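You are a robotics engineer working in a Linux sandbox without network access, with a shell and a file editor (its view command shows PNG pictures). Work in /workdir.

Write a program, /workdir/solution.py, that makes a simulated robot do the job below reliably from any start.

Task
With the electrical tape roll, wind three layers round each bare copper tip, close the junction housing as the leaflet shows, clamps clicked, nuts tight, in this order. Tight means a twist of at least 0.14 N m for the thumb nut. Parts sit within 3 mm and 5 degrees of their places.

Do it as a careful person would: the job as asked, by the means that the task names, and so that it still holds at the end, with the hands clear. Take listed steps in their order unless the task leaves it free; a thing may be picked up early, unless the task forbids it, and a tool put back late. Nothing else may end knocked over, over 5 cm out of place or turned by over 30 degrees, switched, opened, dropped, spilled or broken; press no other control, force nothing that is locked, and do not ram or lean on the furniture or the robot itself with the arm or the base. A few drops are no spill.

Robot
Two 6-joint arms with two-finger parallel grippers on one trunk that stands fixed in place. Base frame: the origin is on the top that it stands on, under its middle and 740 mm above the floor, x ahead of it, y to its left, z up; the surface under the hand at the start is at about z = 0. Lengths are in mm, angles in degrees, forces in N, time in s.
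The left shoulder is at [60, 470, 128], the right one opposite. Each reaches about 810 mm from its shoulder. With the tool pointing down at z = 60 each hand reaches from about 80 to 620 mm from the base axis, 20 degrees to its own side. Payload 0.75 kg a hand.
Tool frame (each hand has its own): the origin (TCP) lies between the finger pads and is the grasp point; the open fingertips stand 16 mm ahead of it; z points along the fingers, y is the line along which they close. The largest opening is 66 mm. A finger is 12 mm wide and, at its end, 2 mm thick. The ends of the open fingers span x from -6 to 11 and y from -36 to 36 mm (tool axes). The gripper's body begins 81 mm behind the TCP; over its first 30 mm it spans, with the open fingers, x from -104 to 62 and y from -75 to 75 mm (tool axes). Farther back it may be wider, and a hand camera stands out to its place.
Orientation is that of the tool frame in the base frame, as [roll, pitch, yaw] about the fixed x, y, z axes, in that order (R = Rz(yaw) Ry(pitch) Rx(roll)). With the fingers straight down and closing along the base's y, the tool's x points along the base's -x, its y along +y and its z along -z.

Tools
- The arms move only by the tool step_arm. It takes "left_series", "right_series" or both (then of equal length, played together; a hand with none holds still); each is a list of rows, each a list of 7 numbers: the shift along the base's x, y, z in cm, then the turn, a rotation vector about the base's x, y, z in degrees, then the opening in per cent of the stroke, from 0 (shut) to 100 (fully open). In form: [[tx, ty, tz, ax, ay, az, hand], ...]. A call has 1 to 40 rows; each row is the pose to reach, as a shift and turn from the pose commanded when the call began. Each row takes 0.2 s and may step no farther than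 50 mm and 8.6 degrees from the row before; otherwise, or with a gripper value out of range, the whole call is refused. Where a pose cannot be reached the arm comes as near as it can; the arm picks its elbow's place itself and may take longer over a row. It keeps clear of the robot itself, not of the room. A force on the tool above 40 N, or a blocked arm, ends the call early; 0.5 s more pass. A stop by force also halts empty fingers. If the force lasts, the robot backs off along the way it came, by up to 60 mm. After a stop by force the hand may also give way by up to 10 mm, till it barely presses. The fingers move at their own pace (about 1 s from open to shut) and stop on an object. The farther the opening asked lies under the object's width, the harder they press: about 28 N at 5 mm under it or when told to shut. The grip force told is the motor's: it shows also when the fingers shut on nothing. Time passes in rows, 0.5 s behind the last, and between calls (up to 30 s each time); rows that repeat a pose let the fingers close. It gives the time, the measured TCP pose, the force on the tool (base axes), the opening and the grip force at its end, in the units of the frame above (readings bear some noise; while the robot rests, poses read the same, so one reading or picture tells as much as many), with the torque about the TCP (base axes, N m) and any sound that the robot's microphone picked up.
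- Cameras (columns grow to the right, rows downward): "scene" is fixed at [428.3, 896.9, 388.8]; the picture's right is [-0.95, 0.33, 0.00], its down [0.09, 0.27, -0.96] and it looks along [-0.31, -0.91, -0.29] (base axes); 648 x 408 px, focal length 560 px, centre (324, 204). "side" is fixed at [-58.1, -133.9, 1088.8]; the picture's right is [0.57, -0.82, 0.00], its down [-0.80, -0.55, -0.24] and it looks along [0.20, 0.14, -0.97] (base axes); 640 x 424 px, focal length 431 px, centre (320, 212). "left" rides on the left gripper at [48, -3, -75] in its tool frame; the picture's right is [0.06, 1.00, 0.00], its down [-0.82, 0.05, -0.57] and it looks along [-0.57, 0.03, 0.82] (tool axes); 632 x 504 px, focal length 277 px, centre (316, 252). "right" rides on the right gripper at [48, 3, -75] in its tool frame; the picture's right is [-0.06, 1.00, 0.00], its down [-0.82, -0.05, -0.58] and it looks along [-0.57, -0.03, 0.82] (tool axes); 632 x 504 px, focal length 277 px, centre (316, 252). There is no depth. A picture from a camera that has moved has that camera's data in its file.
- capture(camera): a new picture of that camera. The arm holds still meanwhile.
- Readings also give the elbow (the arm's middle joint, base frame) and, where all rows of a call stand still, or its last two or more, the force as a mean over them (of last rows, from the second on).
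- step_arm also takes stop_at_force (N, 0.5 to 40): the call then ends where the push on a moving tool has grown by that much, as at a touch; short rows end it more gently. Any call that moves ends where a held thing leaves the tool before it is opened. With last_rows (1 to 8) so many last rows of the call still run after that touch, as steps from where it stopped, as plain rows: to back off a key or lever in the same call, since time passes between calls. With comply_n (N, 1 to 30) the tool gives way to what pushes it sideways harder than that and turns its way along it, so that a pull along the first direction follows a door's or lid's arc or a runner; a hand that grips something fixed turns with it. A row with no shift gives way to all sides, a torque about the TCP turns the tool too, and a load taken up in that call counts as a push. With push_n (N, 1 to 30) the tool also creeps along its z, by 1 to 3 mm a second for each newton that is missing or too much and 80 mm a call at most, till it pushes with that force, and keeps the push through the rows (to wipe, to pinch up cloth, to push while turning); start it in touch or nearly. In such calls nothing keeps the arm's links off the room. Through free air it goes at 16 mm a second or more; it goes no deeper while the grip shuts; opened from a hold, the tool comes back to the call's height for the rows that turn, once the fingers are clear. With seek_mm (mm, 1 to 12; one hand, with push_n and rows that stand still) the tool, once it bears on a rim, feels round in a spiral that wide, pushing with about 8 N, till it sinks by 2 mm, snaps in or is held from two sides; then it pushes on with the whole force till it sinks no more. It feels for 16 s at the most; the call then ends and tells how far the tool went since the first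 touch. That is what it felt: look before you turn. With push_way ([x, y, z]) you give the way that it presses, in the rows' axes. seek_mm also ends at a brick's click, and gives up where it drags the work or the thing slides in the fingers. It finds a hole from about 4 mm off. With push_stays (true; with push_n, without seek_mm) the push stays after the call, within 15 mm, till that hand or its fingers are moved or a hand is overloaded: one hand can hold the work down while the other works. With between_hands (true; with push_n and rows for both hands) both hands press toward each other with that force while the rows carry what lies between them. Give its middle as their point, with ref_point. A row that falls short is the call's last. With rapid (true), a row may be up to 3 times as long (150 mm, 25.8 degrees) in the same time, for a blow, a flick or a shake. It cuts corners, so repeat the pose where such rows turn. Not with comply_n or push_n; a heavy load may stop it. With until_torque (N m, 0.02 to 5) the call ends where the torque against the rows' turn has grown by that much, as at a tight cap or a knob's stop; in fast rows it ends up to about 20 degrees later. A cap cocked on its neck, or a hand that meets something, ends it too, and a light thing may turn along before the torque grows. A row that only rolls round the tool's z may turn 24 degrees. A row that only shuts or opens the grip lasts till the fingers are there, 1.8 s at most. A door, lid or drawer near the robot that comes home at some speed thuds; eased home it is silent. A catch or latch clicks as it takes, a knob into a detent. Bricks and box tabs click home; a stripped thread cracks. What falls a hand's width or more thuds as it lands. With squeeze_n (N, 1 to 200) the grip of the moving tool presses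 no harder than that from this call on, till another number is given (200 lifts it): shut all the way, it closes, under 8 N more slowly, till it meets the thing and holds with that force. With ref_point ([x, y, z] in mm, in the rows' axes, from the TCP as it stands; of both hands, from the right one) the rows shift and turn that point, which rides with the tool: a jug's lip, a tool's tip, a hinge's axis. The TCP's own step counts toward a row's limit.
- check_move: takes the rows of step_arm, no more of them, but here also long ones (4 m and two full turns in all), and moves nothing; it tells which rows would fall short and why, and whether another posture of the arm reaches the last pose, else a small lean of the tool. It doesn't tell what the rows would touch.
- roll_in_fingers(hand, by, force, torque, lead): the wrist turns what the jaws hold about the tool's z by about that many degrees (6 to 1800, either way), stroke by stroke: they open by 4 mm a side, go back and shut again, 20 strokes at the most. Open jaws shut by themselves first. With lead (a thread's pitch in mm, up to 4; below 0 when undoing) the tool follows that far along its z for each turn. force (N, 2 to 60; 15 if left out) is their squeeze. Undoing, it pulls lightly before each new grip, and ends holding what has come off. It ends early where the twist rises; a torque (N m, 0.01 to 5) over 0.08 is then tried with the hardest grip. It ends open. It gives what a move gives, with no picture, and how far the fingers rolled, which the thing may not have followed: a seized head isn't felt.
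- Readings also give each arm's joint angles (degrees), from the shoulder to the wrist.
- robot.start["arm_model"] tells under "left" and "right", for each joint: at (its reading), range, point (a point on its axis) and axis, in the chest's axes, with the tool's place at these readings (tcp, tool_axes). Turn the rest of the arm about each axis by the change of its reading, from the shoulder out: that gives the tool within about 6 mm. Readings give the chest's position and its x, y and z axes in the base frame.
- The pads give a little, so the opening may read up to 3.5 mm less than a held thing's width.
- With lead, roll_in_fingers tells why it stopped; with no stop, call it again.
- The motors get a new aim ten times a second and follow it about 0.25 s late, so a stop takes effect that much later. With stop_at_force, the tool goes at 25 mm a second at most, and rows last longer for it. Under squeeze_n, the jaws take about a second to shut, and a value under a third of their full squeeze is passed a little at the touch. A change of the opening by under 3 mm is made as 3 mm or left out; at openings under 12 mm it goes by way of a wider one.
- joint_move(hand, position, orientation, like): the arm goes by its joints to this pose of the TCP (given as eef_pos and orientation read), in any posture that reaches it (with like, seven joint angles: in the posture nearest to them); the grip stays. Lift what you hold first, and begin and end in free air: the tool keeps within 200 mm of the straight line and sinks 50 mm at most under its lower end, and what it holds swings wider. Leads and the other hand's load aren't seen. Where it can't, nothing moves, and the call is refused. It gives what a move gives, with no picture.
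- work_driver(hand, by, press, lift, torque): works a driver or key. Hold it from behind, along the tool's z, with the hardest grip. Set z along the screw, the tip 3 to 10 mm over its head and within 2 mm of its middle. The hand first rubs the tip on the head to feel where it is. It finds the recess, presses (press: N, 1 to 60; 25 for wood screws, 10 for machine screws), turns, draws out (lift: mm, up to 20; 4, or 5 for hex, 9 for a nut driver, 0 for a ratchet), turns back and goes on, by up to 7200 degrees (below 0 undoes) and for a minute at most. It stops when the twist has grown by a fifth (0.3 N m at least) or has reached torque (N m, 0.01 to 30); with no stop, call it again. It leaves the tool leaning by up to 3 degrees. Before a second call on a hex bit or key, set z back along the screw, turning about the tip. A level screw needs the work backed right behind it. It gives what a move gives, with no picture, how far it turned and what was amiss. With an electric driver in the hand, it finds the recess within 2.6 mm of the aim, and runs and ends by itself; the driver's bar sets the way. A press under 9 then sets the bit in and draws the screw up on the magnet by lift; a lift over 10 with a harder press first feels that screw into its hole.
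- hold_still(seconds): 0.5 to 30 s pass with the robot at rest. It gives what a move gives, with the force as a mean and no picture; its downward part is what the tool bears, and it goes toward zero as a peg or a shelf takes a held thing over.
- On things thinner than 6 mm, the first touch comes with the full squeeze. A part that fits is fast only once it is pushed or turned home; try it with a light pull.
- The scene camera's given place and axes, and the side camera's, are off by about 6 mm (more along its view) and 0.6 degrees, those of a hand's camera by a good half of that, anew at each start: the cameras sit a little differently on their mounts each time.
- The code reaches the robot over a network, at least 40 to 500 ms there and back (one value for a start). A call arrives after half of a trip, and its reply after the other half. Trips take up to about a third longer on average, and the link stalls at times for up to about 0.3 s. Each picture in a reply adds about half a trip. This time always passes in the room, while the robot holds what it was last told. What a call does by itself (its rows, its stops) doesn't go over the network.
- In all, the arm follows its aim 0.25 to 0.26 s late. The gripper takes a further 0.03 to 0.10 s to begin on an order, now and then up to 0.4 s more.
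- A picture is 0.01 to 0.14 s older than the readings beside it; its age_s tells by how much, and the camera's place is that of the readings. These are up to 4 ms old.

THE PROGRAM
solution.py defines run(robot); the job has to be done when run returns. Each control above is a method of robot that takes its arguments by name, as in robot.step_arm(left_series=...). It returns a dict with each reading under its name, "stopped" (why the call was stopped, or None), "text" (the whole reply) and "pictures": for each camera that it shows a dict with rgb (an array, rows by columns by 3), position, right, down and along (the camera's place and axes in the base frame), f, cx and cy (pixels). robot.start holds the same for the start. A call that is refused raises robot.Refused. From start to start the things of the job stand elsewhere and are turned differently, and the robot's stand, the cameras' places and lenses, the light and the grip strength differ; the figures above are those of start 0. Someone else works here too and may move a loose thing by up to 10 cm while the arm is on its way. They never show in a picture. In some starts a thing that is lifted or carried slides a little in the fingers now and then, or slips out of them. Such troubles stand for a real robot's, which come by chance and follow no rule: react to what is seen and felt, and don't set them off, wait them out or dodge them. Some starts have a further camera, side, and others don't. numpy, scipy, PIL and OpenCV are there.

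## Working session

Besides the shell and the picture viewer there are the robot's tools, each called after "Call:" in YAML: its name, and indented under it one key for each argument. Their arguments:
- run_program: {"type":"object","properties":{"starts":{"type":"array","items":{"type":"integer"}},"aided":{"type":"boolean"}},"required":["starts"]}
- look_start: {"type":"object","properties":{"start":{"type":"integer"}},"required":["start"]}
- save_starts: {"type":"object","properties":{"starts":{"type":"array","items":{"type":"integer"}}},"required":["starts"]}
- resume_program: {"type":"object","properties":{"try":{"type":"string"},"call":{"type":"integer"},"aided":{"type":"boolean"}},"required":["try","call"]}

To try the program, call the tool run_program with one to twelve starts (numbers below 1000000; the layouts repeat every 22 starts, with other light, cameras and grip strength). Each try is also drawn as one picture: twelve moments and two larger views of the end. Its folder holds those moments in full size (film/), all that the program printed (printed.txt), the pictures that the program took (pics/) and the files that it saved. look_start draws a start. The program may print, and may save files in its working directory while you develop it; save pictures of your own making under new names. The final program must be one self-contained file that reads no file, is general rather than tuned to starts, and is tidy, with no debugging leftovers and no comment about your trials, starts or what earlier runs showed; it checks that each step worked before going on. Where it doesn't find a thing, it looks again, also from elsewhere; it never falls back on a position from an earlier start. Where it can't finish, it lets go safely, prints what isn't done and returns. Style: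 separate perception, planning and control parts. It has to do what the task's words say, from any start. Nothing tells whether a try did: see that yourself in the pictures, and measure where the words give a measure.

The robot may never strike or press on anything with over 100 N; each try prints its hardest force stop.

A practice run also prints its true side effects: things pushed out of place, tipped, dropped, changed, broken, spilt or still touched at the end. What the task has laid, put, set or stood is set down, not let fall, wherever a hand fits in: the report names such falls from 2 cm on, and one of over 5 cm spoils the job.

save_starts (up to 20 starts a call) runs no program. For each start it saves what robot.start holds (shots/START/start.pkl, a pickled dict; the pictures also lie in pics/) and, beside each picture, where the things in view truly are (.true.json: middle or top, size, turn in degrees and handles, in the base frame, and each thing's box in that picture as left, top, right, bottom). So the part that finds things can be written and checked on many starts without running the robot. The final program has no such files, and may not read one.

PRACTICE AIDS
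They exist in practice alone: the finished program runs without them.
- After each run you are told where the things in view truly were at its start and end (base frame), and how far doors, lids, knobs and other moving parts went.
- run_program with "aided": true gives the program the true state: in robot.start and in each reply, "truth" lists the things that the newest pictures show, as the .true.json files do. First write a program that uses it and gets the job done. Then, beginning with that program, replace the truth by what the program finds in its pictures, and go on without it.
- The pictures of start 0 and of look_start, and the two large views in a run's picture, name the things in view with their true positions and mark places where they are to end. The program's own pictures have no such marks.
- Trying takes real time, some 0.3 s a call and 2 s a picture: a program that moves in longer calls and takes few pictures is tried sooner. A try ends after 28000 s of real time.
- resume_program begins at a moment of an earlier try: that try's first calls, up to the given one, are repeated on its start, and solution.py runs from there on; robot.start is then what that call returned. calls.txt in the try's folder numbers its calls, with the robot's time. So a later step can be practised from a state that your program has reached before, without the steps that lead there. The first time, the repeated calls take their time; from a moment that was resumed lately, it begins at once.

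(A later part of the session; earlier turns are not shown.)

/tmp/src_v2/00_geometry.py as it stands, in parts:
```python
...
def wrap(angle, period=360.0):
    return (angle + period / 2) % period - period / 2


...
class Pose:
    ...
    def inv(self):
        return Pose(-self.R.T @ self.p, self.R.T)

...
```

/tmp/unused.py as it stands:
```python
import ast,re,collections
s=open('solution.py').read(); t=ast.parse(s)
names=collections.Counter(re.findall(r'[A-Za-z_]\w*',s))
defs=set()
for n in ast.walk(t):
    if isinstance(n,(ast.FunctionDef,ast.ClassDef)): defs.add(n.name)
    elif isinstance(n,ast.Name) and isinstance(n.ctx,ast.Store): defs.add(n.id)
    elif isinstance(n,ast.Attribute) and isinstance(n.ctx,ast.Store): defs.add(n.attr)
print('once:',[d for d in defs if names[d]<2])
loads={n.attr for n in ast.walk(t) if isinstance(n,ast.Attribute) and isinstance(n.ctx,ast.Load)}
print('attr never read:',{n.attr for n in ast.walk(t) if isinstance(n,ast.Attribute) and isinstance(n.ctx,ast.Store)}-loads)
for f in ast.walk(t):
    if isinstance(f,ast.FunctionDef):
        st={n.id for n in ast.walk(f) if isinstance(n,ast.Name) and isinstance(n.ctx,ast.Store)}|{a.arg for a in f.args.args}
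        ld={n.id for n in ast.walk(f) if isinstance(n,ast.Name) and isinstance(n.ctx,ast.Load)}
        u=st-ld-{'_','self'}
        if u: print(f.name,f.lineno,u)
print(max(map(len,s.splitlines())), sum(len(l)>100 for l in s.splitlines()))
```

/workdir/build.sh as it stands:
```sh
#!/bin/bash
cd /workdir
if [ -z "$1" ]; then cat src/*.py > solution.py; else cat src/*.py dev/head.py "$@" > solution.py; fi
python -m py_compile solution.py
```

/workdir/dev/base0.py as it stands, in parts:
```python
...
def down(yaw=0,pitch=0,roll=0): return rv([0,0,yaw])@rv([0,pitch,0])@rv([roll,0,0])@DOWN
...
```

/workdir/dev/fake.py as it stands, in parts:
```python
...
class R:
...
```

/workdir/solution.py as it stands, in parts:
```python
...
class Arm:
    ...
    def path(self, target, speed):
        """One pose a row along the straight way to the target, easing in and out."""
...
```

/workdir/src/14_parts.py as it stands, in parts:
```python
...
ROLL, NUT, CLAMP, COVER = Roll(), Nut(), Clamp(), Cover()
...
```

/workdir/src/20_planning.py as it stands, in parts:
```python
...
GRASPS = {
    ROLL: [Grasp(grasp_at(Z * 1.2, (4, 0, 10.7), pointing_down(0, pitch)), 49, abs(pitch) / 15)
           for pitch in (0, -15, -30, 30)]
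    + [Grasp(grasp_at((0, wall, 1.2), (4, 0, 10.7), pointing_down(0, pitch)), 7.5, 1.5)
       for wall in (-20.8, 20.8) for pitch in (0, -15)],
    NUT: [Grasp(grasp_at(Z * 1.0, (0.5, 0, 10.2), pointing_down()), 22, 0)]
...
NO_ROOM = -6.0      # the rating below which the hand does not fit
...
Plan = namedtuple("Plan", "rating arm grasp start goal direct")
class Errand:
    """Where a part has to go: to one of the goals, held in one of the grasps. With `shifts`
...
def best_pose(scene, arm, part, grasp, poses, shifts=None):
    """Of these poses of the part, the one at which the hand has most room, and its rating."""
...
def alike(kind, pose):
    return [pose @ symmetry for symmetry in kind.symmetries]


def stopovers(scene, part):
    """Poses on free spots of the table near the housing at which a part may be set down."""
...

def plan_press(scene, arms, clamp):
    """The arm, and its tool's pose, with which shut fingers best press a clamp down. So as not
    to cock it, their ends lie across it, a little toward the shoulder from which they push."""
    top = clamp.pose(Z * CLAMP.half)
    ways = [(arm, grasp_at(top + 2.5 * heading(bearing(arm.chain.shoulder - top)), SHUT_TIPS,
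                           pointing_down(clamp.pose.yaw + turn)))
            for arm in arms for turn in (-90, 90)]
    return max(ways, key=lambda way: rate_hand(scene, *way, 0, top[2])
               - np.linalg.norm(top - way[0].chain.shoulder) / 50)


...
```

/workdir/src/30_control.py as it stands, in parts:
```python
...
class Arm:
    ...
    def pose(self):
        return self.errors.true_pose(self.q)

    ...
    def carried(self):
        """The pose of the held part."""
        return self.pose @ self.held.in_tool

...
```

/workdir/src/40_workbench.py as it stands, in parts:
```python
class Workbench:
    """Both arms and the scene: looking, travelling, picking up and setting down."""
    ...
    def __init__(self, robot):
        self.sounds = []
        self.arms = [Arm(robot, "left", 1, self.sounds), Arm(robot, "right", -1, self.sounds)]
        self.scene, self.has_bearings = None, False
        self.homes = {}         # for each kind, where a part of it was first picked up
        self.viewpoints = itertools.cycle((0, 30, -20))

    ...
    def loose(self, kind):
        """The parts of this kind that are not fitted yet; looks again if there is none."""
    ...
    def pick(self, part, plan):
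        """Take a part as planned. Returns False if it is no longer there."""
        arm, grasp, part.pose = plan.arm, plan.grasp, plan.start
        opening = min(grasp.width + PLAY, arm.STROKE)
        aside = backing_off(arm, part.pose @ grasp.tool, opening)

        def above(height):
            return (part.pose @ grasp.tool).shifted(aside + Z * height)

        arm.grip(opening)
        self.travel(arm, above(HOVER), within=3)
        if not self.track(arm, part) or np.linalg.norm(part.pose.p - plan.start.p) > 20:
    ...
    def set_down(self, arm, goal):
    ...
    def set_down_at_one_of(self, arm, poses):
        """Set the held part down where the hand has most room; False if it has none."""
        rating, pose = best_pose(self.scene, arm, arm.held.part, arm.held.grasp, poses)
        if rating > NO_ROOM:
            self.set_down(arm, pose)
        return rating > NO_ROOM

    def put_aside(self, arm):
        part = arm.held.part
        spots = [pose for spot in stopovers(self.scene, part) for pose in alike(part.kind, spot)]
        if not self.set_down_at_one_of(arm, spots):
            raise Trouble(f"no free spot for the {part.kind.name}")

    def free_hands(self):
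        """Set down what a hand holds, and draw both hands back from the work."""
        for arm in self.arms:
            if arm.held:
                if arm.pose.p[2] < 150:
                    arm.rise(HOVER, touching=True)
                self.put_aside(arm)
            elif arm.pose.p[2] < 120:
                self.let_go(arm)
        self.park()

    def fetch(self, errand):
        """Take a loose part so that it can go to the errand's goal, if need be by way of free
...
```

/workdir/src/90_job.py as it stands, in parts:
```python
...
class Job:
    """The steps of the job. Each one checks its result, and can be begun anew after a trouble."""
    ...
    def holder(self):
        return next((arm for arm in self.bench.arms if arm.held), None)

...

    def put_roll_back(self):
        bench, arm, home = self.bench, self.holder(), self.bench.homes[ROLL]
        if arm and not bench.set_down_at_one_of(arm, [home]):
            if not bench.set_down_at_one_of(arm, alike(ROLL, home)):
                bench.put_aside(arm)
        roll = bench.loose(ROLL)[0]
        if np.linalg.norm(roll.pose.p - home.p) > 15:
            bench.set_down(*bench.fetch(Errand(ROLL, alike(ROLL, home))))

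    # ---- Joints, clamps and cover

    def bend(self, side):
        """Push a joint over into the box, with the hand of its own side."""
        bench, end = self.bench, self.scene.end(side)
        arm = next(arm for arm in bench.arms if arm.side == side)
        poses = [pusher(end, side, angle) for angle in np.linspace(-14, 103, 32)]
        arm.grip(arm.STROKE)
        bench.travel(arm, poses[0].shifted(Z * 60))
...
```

View /tmp/msl.png

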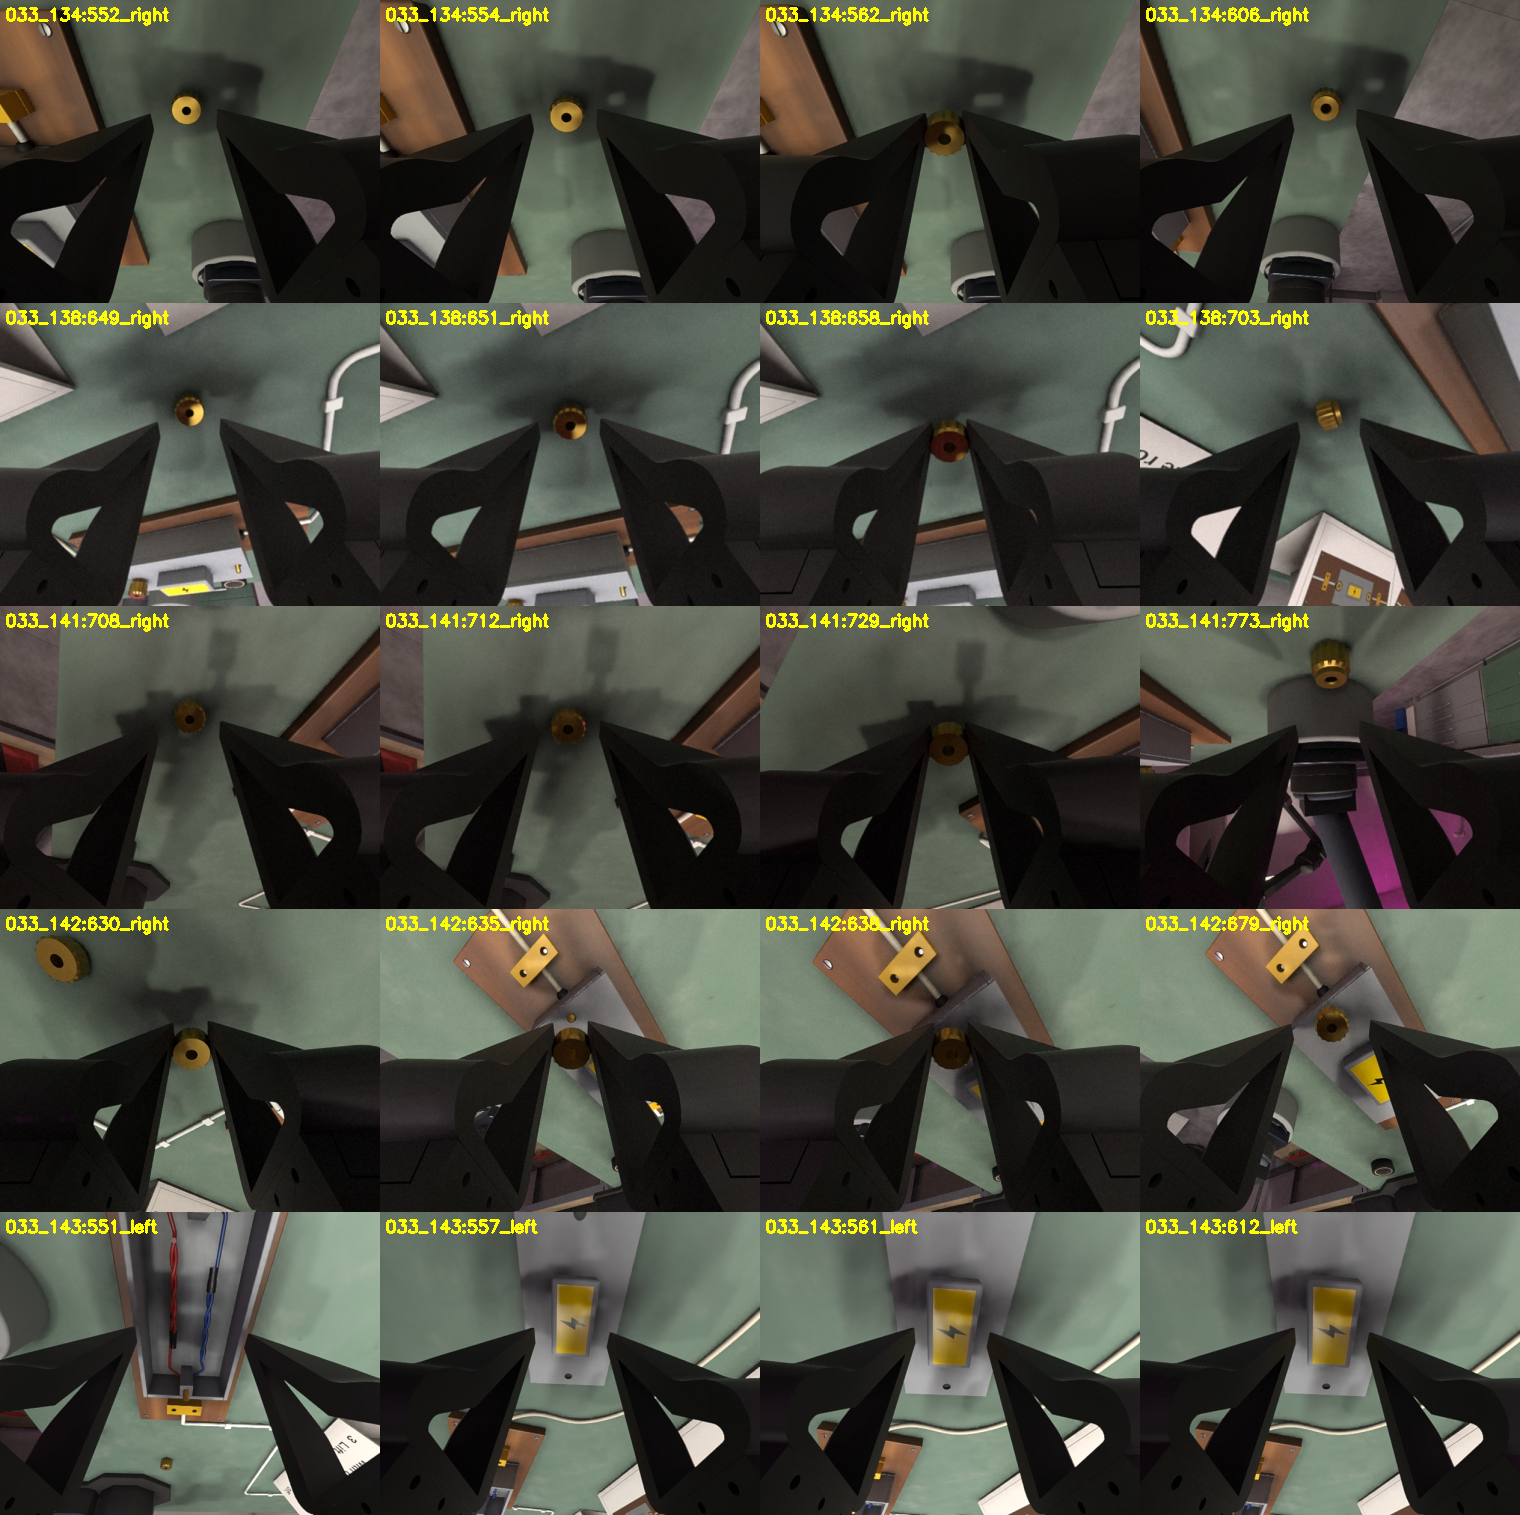

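```bash
cd /workdir && cat > /tmp/tp.py <<'E'
import sys,glob,json,os,numpy as np,cv2
tiles=[]
for s in range(133,145):
    d=f'runs/033_start{s}'
    fs=sorted(glob.glob(d+'/pics/*.png'),key=lambda f:int(os.path.basename(f).split('_')[0]))
    N=[os.path.basename(f)[:-4] for f in fs]
    # first left x3 + right x3 group after the winding = the two bends
    i=next(i for i in range(55,len(N)) if all('left' in n for n in N[i:i+3]) and all('right' in n for n in N[i+3:i+6]))
    for k in (i,i+5):
        im=cv2.imread(fs[k])[0:330,130:510]
        im=np.clip(255*(im/255.)**0.75,0,255).astype(np.uint8)
        cv2.putText(im,f'{s} {N[k]}',(5,20),0,0.55,(0,255,255),2); tiles.append(im)
cv2.imwrite('/tmp/tp.png',np.vstack([np.hstack(tiles[i:i+4]) for i in range(0,24,4)]))
E
python /tmp/tp.py; ls runs/033_start141/pics/*.png | sed 's/.*\///;s/.png//' | sed -n 27,85p | tr '\n' ' '; cmp solution.py runs/033_start133/solution.py && echo same; grep -n -i "truth\|debug\|trial\|open(\|pickle\|imwrite" solution.py
```

```text
068_right 071_right 077_right 082_right 098_left 101_left 111_left 116_left 118_left 131_left 138_left 146_left 154_left 162_left 169_left 177_left 185_left 192_left 200_left 208_left 215_left 223_left 230_left 238_left 240_left 252_left 260_left 267_left 275_left 282_left 290_left 297_left 304_left 312_left 319_left 327_left 334_left 341_left 349_left 359_left 370_right 374_right 385_right 391_right 405_left 408_left 417_left 421_right 426_right 432_right 438_left 441_left 448_left 451_left 468_left 471_left 477_left 481_left 484_left same
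```

View /tmp/tp.png

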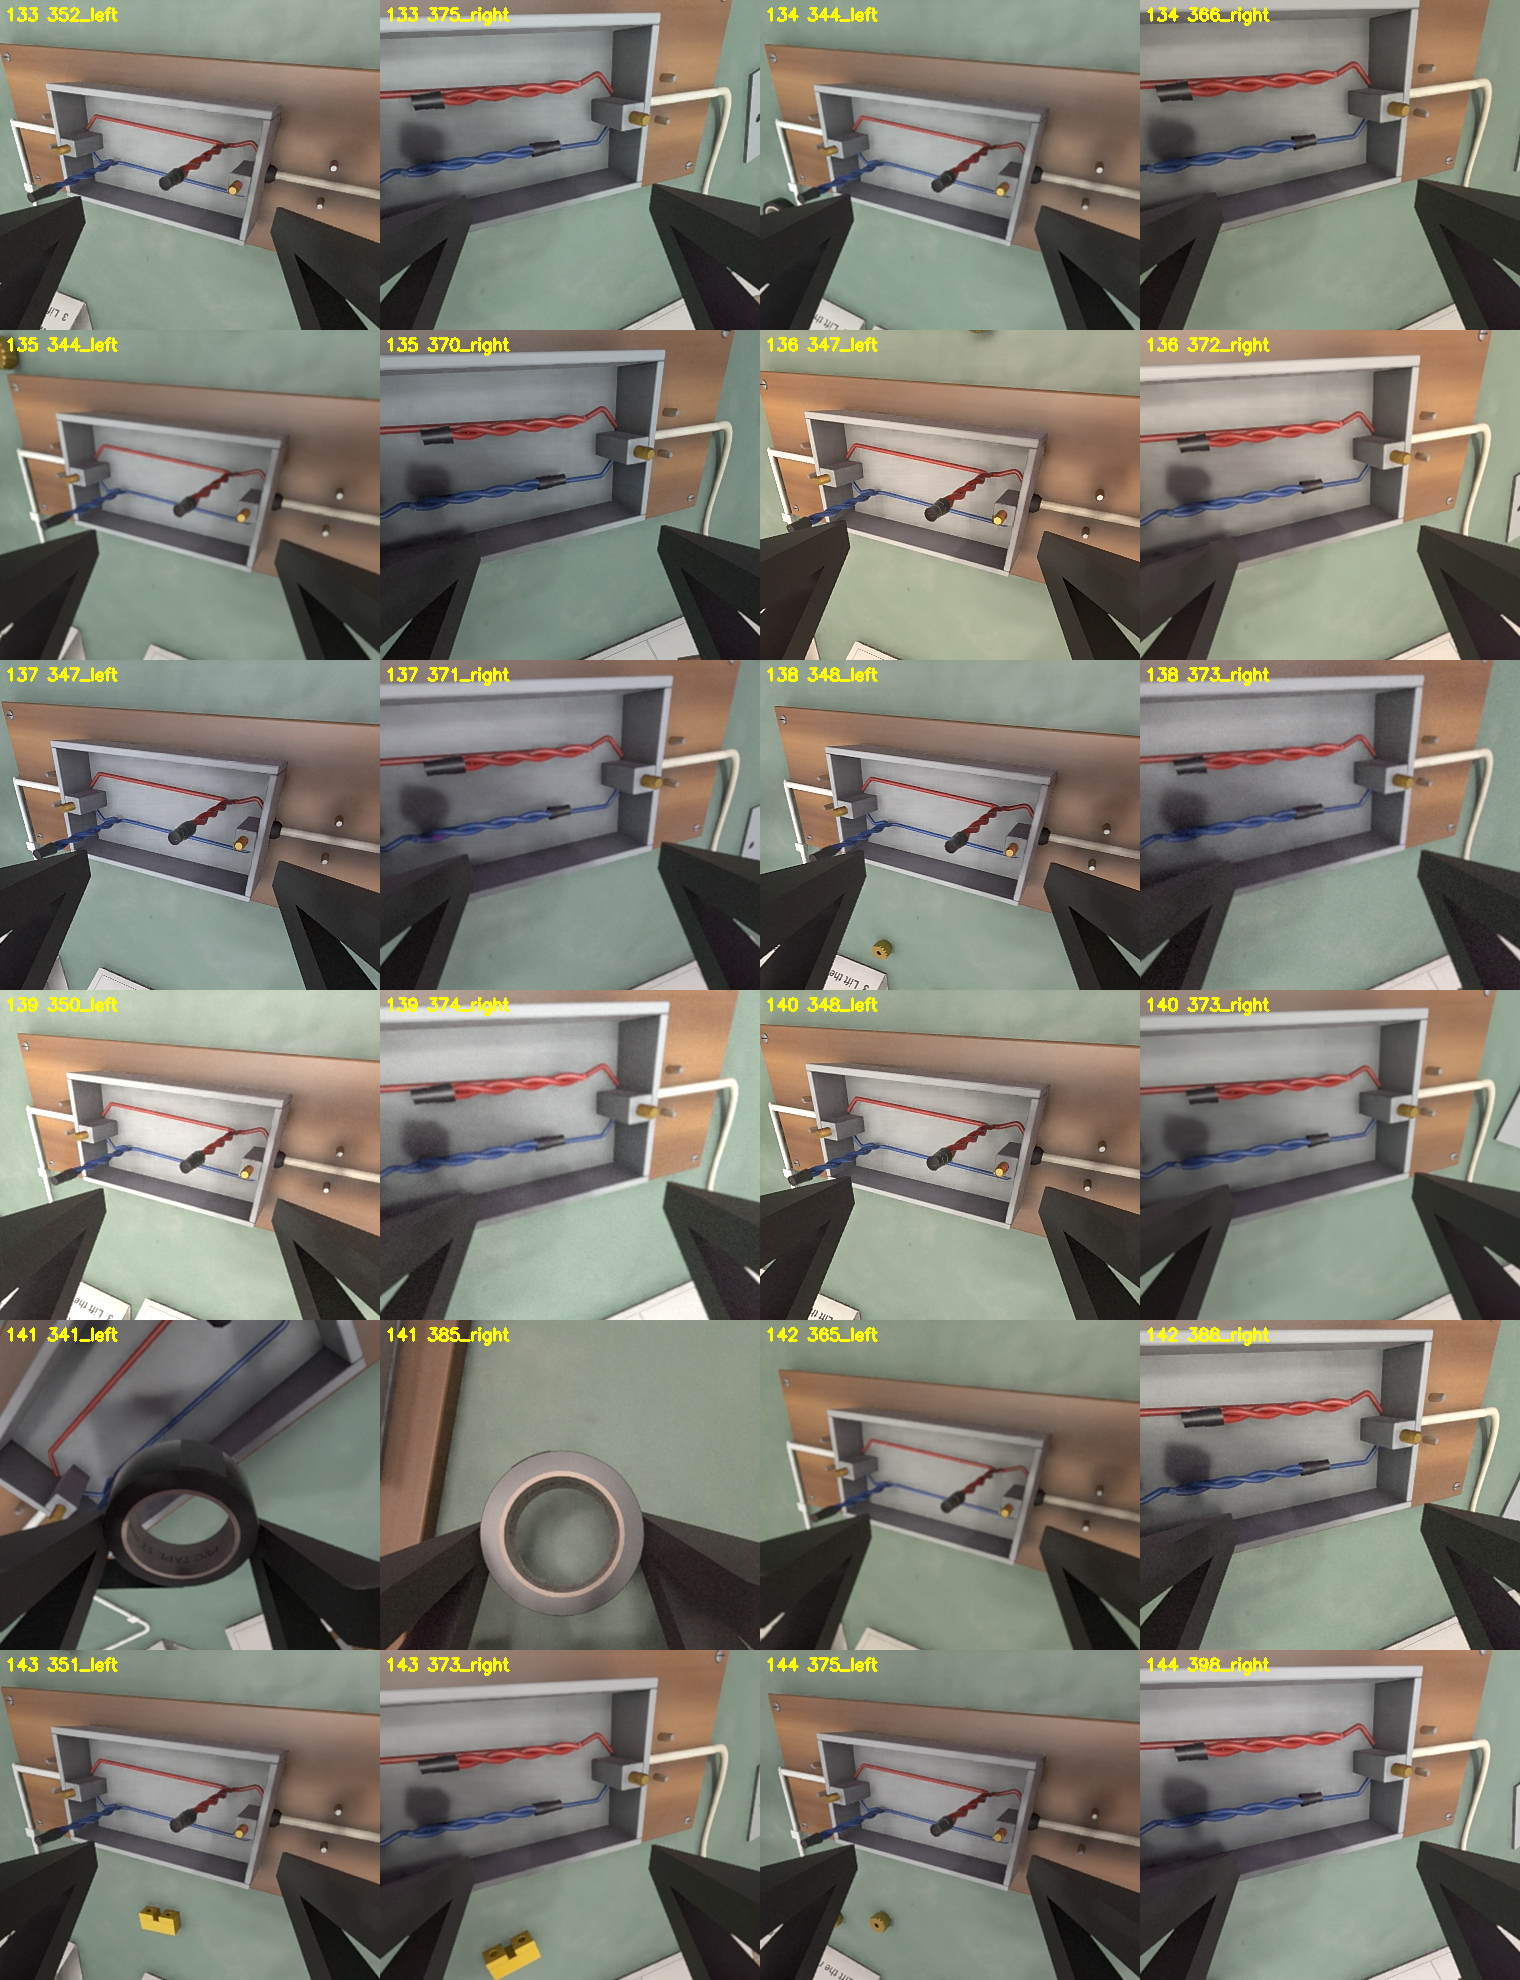

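```bash
cd /workdir && python - <<'E'
def sub(f,a,b):
    s=open(f).read(); assert s.count(a)==1,(f,a,s.count(a)); open(f,'w').write(s.replace(a,b))
sub('src/20_planning.py','''def plan_press(scene, arms, clamp):''','''def plan_return(scene, arms, part, home):
    """The best carry that brings a part straight home, turned as it was there."""
    def plan(arm, grasp, symmetry):
        start, goal = part.pose @ symmetry, home @ symmetry
        rating = min(best_pose(scene, arm, part, grasp, [pose])[0] for pose in (start, goal))
        return Plan(rating, arm, grasp, start, goal, True)

    ways = itertools.product(arms, GRASPS[part.kind], part.kind.symmetries)
    return max(itertools.starmap(plan, ways), key=lambda each: each.rating)


def plan_press(scene, arms, clamp):''')
sub('src/40_workbench.py','''        arm, grasp, part.pose = plan.arm, plan.grasp, plan.start
''','''        if part.kind in self.homes:
            self.homes[part.kind] @= part.pose.inv() @ plan.start
        arm, grasp, part.pose = plan.arm, plan.grasp, plan.start
''')
sub('src/40_workbench.py','''        self.homes = {}         # for each kind, where a part of it was first picked up
''','''        self.homes = {}         # for each kind, the pose that a part had when first picked up
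''')
sub('src/90_job.py','''        bench, arm, home = self.bench, self.holder(), self.bench.homes[ROLL]
        if arm and not bench.set_down_at_one_of(arm, [home]):
            if not bench.set_down_at_one_of(arm, alike(ROLL, home)):
                bench.put_aside(arm)
        roll = bench.loose(ROLL)[0]
        if np.linalg.norm(roll.pose.p - home.p) > 15:
            bench.set_down(*bench.fetch(Errand(ROLL, alike(ROLL, home))))
''','''        bench, arm, home = self.bench, self.holder(), self.bench.homes[ROLL]
        if arm and not bench.set_down_at_one_of(arm, [home]):
            bench.put_aside(arm)
        roll = bench.loose(ROLL)[0]
        if np.linalg.norm(roll.pose.p - home.p) < 20:
            return
        plan = plan_return(self.scene, bench.arms, roll, home)
        if plan.rating > NO_ROOM and bench.pick(roll, plan):
            bench.set_down(plan.arm, plan.goal)
        else:
            bench.set_down(*bench.fetch(Errand(ROLL, alike(ROLL, home))))
''')
E
cat dev/fake.py | head -120; cat dev/x0.py
```

```text
"dry run of solution.py against a kinematic stand-in; catches plain errors only"
import sys,os,inspect;sys.path.insert(0,'/workdir')
from tools import load,truth
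import numpy as np
S=int(sys.argv[1]);FAIL=set(sys.argv[2:]);os.makedirs('/tmp/fk',exist_ok=True);os.chdir('/tmp/fk')
exec(compile(open(os.environ.get('SOL','/workdir/solution.py')).read(),'solution.py','exec'))
src=open('/workdir/dev/plans.py').read();exec(src[src.index('def layout'):src.index('def show')])
class R:
    class Refused(Exception): pass
    def __init__(s):
        s.start=load(S);s.start.pop('truth',None);s.r={k:v for k,v in s.start.items() if k!='pictures'};s.aim={};s.n=0;s.turned=0
    def put(s,h):
        ch=Chain(1 if h=='left' else -1);q=ch.joints(s.aim[h]);p=ch.pose(q+Arm.SAG*ch.gravity(q))
        if stack('start_thread') and not stack('lower_onto') and not stack('travel') and 'thread' not in FAIL: p.p[2]=min(p.p[2],78)
        s.r[h+'_eef_pos']=p.p;s.r[h+'_orientation']=Rotation.from_matrix(p.R).as_euler('xyz',degrees=True)
    def out(s,text='',stopped=None): s.n+=1;return dict(s.r,text=text,stopped=stopped,pictures={})
    def joint_move(s,hand,position,orientation,like):
        s.aim[hand]=Pose(position,Rotation.from_euler('xyz',orientation,degrees=True).as_matrix());s.put(hand);return s.out()
    def capture(s,camera): return dict(pictures=s.start['pictures'])
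    def step_arm(s,**o):
        h='left' if 'left_series' in o else 'right';rows=np.array(o[h+'_series']);assert 1<=len(rows)<=40
        d=np.diff(np.vstack([np.zeros(7),rows]),axis=0)
        assert np.linalg.norm(d[:,:3],axis=1).max()<=5,d
        Rr=Rotation.from_rotvec(np.vstack([np.zeros(3),rows[:,3:6]]),degrees=True);assert np.degrees((Rr[1:]*Rr[:-1].inv()).magnitude()).max()<=(24 if stack('roll') else 8.6),d[:3]
        s.aim[h]=s.aim[h].moved(rows[-1,:6]*(10,10,10,1,1,1));s.put(h);s.r['clock']+=.2*len(rows)+.6
        g=rows[-1,6]*.661;k=h+'_finger_gap'
        if g<1:
            f=stack('pick')
            g=f.f_locals['grasp'].width-1.5 if f else 20 if stack('regrip') else s.r[k] if s.r[k]<50 and not stack('bend') and not stack('press_on') else 0
        for w in list(FAIL):
            if w!='thread' and stack(w) and 10<g<50 and not stack('grip') and rows[-1,6]<1: FAIL.discard(w);g=0
        s.r[k]=g;s.r[h+'_moment']=[0,0,.5*bool(stack('tighten'))]
        return s.out('heard: snap' if stack('bear_down') else '', 'torque' if 'until_torque' in o else None)
def stack(n):
    f=sys._getframe()
    while f:
        if f.f_code.co_name==n: return f
        f=f.f_back
def gb(s):
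    for a in s.arms: a.anchor();s.route(a,s.park_pose(a))
    s.scene=layout(S,int(os.environ.get('FLIP',1)));s.has_bearings=True
Workbench.get_bearings=gb
Workbench.take_stock=lambda s,v:None
Arm.sight_housing=lambda *a:True
def fit_part(view,kind,guess,spread,on_table=True):
    return guess.shifted(-Z*bool(stack('regrip'))),Fit(np.zeros(6),None,.9,100)
Kind.contrast=Roll.contrast=lambda*a:1
bare_copper=lambda*a:False
joint_angle=lambda*a:90
r=R();run(r);print('calls',r.n,'clock',r.r['clock'])
_tighten=Job.tighten
def tighten(self,arm,part):
    q=len(CALLS);r=_tighten(self,arm,part)
    note('TIGHTEN',r,'z',part.pose.p[2].round(1),[(round(float(c[4][2]),2),c[5]) for c in CALLS[q:]][-9:]);return r
Job.tighten=tighten
```

```bash
cd /workdir && cat > dev/x18.py <<'E'
_pk,_sd,_pr=Workbench.pick,Workbench.let_go,plan_return
TURN=[0.0]
def pick(self,part,plan):
    grasp=plan.grasp
    r=_pk(self,part,plan)
    if part.kind is ROLL: TURN[0]-=plan.arm.pose.yaw; print('pick',plan.arm.name,round(plan.rating,1),part.pose.p.round())
    return r
def let_go(self,arm,opening=None):
    if arm.held and arm.held.part.kind is ROLL: TURN[0]+=arm.pose.yaw; print('down',arm.carried.p.round(),'turn',round(wrap(TURN[0])))
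    return _sd(self,arm,opening)
def plan_return(*a):
    import time;t=time.process_time();r=_pr(*a);print('plan_return',round(time.process_time()-t,1),'s');return r
Workbench.pick,Workbench.let_go=pick,let_go
_steps=Job.steps
Job.steps=lambda s:_steps(s)[:4]
Job.wind=lambda *a:True
E
cat src/*.py dev/x18.py > /tmp/s18.py; for l in $(seq 0 21); do echo $l; done | xargs -P2 -I{} sh -c 'SOL=/tmp/s18.py timeout 200 python dev/fake.py {} 2>&1 | tr "\n" ";" | sed "s/^/{}: /"; echo'
```

```text
0: pick right 7.4 [ 120. -220.    8.];down [ 119. -220.    1.] turn 0;All steps are done.;calls 57 clock 98.39999999999998;
1: pick right 7.4 [ 109. -307.    8.];down [ 109. -307.    2.] turn 0;All steps are done.;calls 57 clock 109.2;
2: pick right 8.5 [ 296. -309.    8.];down [ 296. -309.    2.] turn 0;All steps are done.;calls 46 clock 88.0;
3: pick right 8.5 [ 224. -450.    8.];down [ 224. -450.    2.] turn 0;All steps are done.;calls 57 clock 101.2;
5: pick right 8.5 [ 287. -429.    8.];down [ 287. -429.    2.] turn 0;All steps are done.;calls 52 clock 97.0;
4: pick right 8.5 [ 198. -370.    8.];down [ 198. -370.    2.] turn 0;All steps are done.;calls 55 clock 97.99999999999999;
6: pick right 8.5 [   6. -131.    8.];down [   5. -131.    1.] turn 0;All steps are done.;calls 48 clock 106.2;
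7: pick right 7.4 [ 137. -240.    8.];down [ 137. -240.    1.] turn 0;All steps are done.;calls 57 clock 99.8;
8: pick right 8.5 [  17. -235.    8.];down [  16. -235.    2.] turn 0;All steps are done.;calls 50 clock 88.60000000000001;
10: pick right 7.4 [  46. -286.    8.];down [  46. -286.    2.] turn 0;All steps are done.;calls 54 clock 104.99999999999999;
11: pick right 7.4 [  25. -205.    8.];down [  25. -205.    1.] turn 0;All steps are done.;calls 61 clock 103.4;
12: pick right 8.5 [  22. -300.    8.];down [  22. -300.    2.] turn 0;All steps are done.;calls 55 clock 95.60000000000001;
13: pick right 7.4 [ 160. -225.    8.];down [ 159. -225.    1.] turn 0;All steps are done.;calls 56 clock 96.2;
14: pick right 7.4 [  49. -289.    8.];down [  49. -289.    2.] turn 0;All steps are done.;calls 54 clock 104.6;
9: pick right 7.8 [  39. -326.    8.];down [299.   0.  -0.] turn -179;pick left 7.8 [299.   0.   8.];down [300. 161.  -1.] turn -119;pick left 7.8 [300. 161.   8.];down [300. 160.  -0.] turn -119;plan_return 1.2 s;pick right 6.4 [300. 160.   8.];down [  39. -326.    2.] turn 75;All steps are done.;calls 132 clock 232.20000000000002;
15: pick right 6.9 [  60. -325.    8.];down [  59. -315.    2.] turn 0;All steps are done.;calls 55 clock 96.4;
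16: pick right 7.4 [  32. -260.    8.];down [  32. -260.    1.] turn 0;All steps are done.;calls 54 clock 96.80000000000001;
17: pick right 7.4 [  23. -237.    8.];down [  23. -237.    2.] turn 0;All steps are done.;calls 53 clock 94.4;
18: pick right 7.4 [ 175. -287.    8.];down [ 175. -287.    2.] turn 0;All steps are done.;calls 58 clock 101.4;
19: pick right 7.4 [  16. -184.    8.];down [  15. -184.    1.] turn 0;All steps are done.;calls 54 clock 95.80000000000001;
20: pick right 8.5 [  -1. -143.    8.];down [  -0. -143.    2.] turn 0;All steps are done.;calls 49 clock 101.20000000000003;
21: pick right 7.4 [  15. -293.    8.];down [  15. -293.    2.] turn 0;All steps are done.;calls 59 clock 118.2;
```

```bash
cd /workdir && sed -i "s/part.pose.p.round())$/part.pose.p.round(),r,'part',round(part.pose.yaw),'home',round(self.homes[ROLL].yaw),'tool',round(plan.arm.pose.yaw),'goal',round(plan.goal.yaw))/; s/'turn',round(wrap(TURN\[0\])))/'turn',round(wrap(TURN[0])),'tool',round(arm.pose.yaw),'part',round(arm.held.part.pose.yaw))/" dev/x18.py && cat src/*.py dev/x18.py > /tmp/s18.py; SOL=/tmp/s18.py timeout 200 python dev/fake.py 9; grep -n "homes" src/*.py
```

```text
pick right 7.8 [  39. -326.    8.] True part 104 home 104 tool -76 goal -75
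down [299.   0.  -0.] turn -179 tool 105 part -75
pick left 7.8 [299.   0.   8.] True part -105 home 74 tool 74 goal -45
down [300. 161.  -1.] turn -119 tool 135 part -45
pick left 7.8 [300. 161.   8.] True part -45 home 74 tool 135 goal -45
down [300. 160.  -0.] turn -119 tool 135 part -45
plan_return 1.2 s
pick right 6.4 [300. 160.   8.] True part -90 home 29 tool 90 goal 104
down [  39. -326.    2.] turn 75 tool -76 part 104
All steps are done.
calls 132 clock 232.20000000000002
src/40_workbench.py:12:        self.homes = {}         # for each kind, the pose that a part had when first picked up
src/40_workbench.py:209:        if part.kind in self.homes:
src/40_workbench.py:210:            self.homes[part.kind] @= part.pose.inv() @ plan.start
src/40_workbench.py:235:        self.homes.setdefault(part.kind, part.pose)
src/90_job.py:120:        bench, arm, home = self.bench, self.holder(), self.bench.homes[ROLL]
```

```bash
cd /workdir && python - <<'E'
def sub(f,a,b):
    s=open(f).read(); assert s.count(a)==1,(f,a,s.count(a)); open(f,'w').write(s.replace(a,b))
def between(f,a,b,new):
    s=open(f).read(); i=s.index(a); j=s.index(b,i); open(f,'w').write(s[:i]+new+s[j:])
between('src/20_planning.py','def plan_return(','def plan_press(','''def plan_return(scene, arms, holder, home):
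    """A free spot at which the holder leaves its part, and the carry that takes the part from
    there to its home, turned as it was."""
    part = holder.held.part
    last, goal, arm, grasp = max(
        ((*best_pose(scene, arm, part, grasp, alike(part.kind, home)), arm, grasp)
         for arm in arms for grasp in GRASPS[part.kind]), key=lambda each: each[0])
    symmetry = home.inv() @ goal

    def rating(spot):
        return min(best_pose(scene, holder, part, holder.held.grasp, [spot])[0],
                   best_pose(scene, arm, part, grasp, [spot @ symmetry])[0])

    spot = max((pose for stop in stopovers(scene, part) for pose in alike(part.kind, stop)),
               key=rating, default=home)
    return spot, Plan(min(last, rating(spot)), arm, grasp, spot @ symmetry, goal, True)


''')
sub('src/40_workbench.py','@= part.pose.inv() @ plan.start','@= Pose(R=part.pose.R.T @ plan.start.R)')
sub('src/40_workbench.py','''    def free_hands(self):''','''    def put_back(self, arm):
        """Return the held part to where and how it lay, or at least set it down."""
        part = arm.held.part
        if self.set_down_at_one_of(arm, [self.homes[part.kind]]):
            return
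        spot, plan = plan_return(self.scene, self.arms, arm, self.homes[part.kind])
        if plan.rating < NO_ROOM:
            self.put_aside(arm)
            return
        self.set_down(arm, spot)
        if self.pick(part, plan):
            self.set_down(plan.arm, plan.goal)

    def free_hands(self):''')
between('src/90_job.py','    def put_roll_back(','    # ---- Joints','''    def put_roll_back(self):
        bench, home = self.bench, self.bench.homes[ROLL]
        if self.holder():
            bench.put_back(self.holder())
        if np.linalg.norm(bench.loose(ROLL)[0].pose.p - home.p) > 20:
            bench.set_down(*bench.fetch(Errand(ROLL, alike(ROLL, home))))

''')
E
cat src/*.py dev/x18.py > /tmp/s18.py; (SOL=/tmp/s18.py timeout 300 python dev/fake.py 9 > /tmp/o9 2>&1 &  SOL=/tmp/s18.py timeout 300 python dev/fake.py 15 > /tmp/o15 2>&1; wait); cat /tmp/o9 /tmp/o15
```

```text
pick right 7.8 [  39. -326.    8.] True part 104 home 104 tool -76 goal -75
down [299.   0.  -0.] turn -179 tool 105 part -75
pick left 7.8 [299.   0.   8.] True part -105 home 74 tool 74 goal -45
down [300. 161.  -1.] turn -119 tool 135 part -45
pick left 7.8 [300. 161.   8.] True part -45 home 74 tool 135 goal -45
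plan_return 1.3 s
down [300. -80.   0.] turn -179 tool 75 part -105
pick right 9.1 [300. -80.   8.] True part -75 home 104 tool 105 goal 104
down [  39. -326.    2.] turn 0 tool -76 part 104
All steps are done.
calls 135 clock 235.00000000000003
pick right 6.9 [  60. -325.    8.] True part 95 home 95 tool -85 goal 45
down [  59. -315.    2.] turn 0 tool -85 part 95
All steps are done.
calls 55 clock 96.4
```

```bash
cd /workdir && ./build.sh && cp solution.py /tmp/final_v4.py && python /tmp/unused.py && tail -12 solution.py
```

```text
once: ['__call__', '__matmul__']
attr never read: set()
stages 562 {'on_table'}
stages 645 {'scale', 'on_table'}
label 661 {'eye'}
stages 675 {'scale'}
100 0

def run(robot):
    job, not_done, can_go_on = Job(robot), [], True
    for name, step in job.steps():
        if not can_go_on:
            not_done.append(name)
        elif not job.attempt(name, step):
            not_done.append(name)
            can_go_on = job.draw_back() and name == job.TIDYING
    if can_go_on:
        job.draw_back()
    print("Not done: " + ", ".join(not_done) if not_done else "All steps are done.")
```

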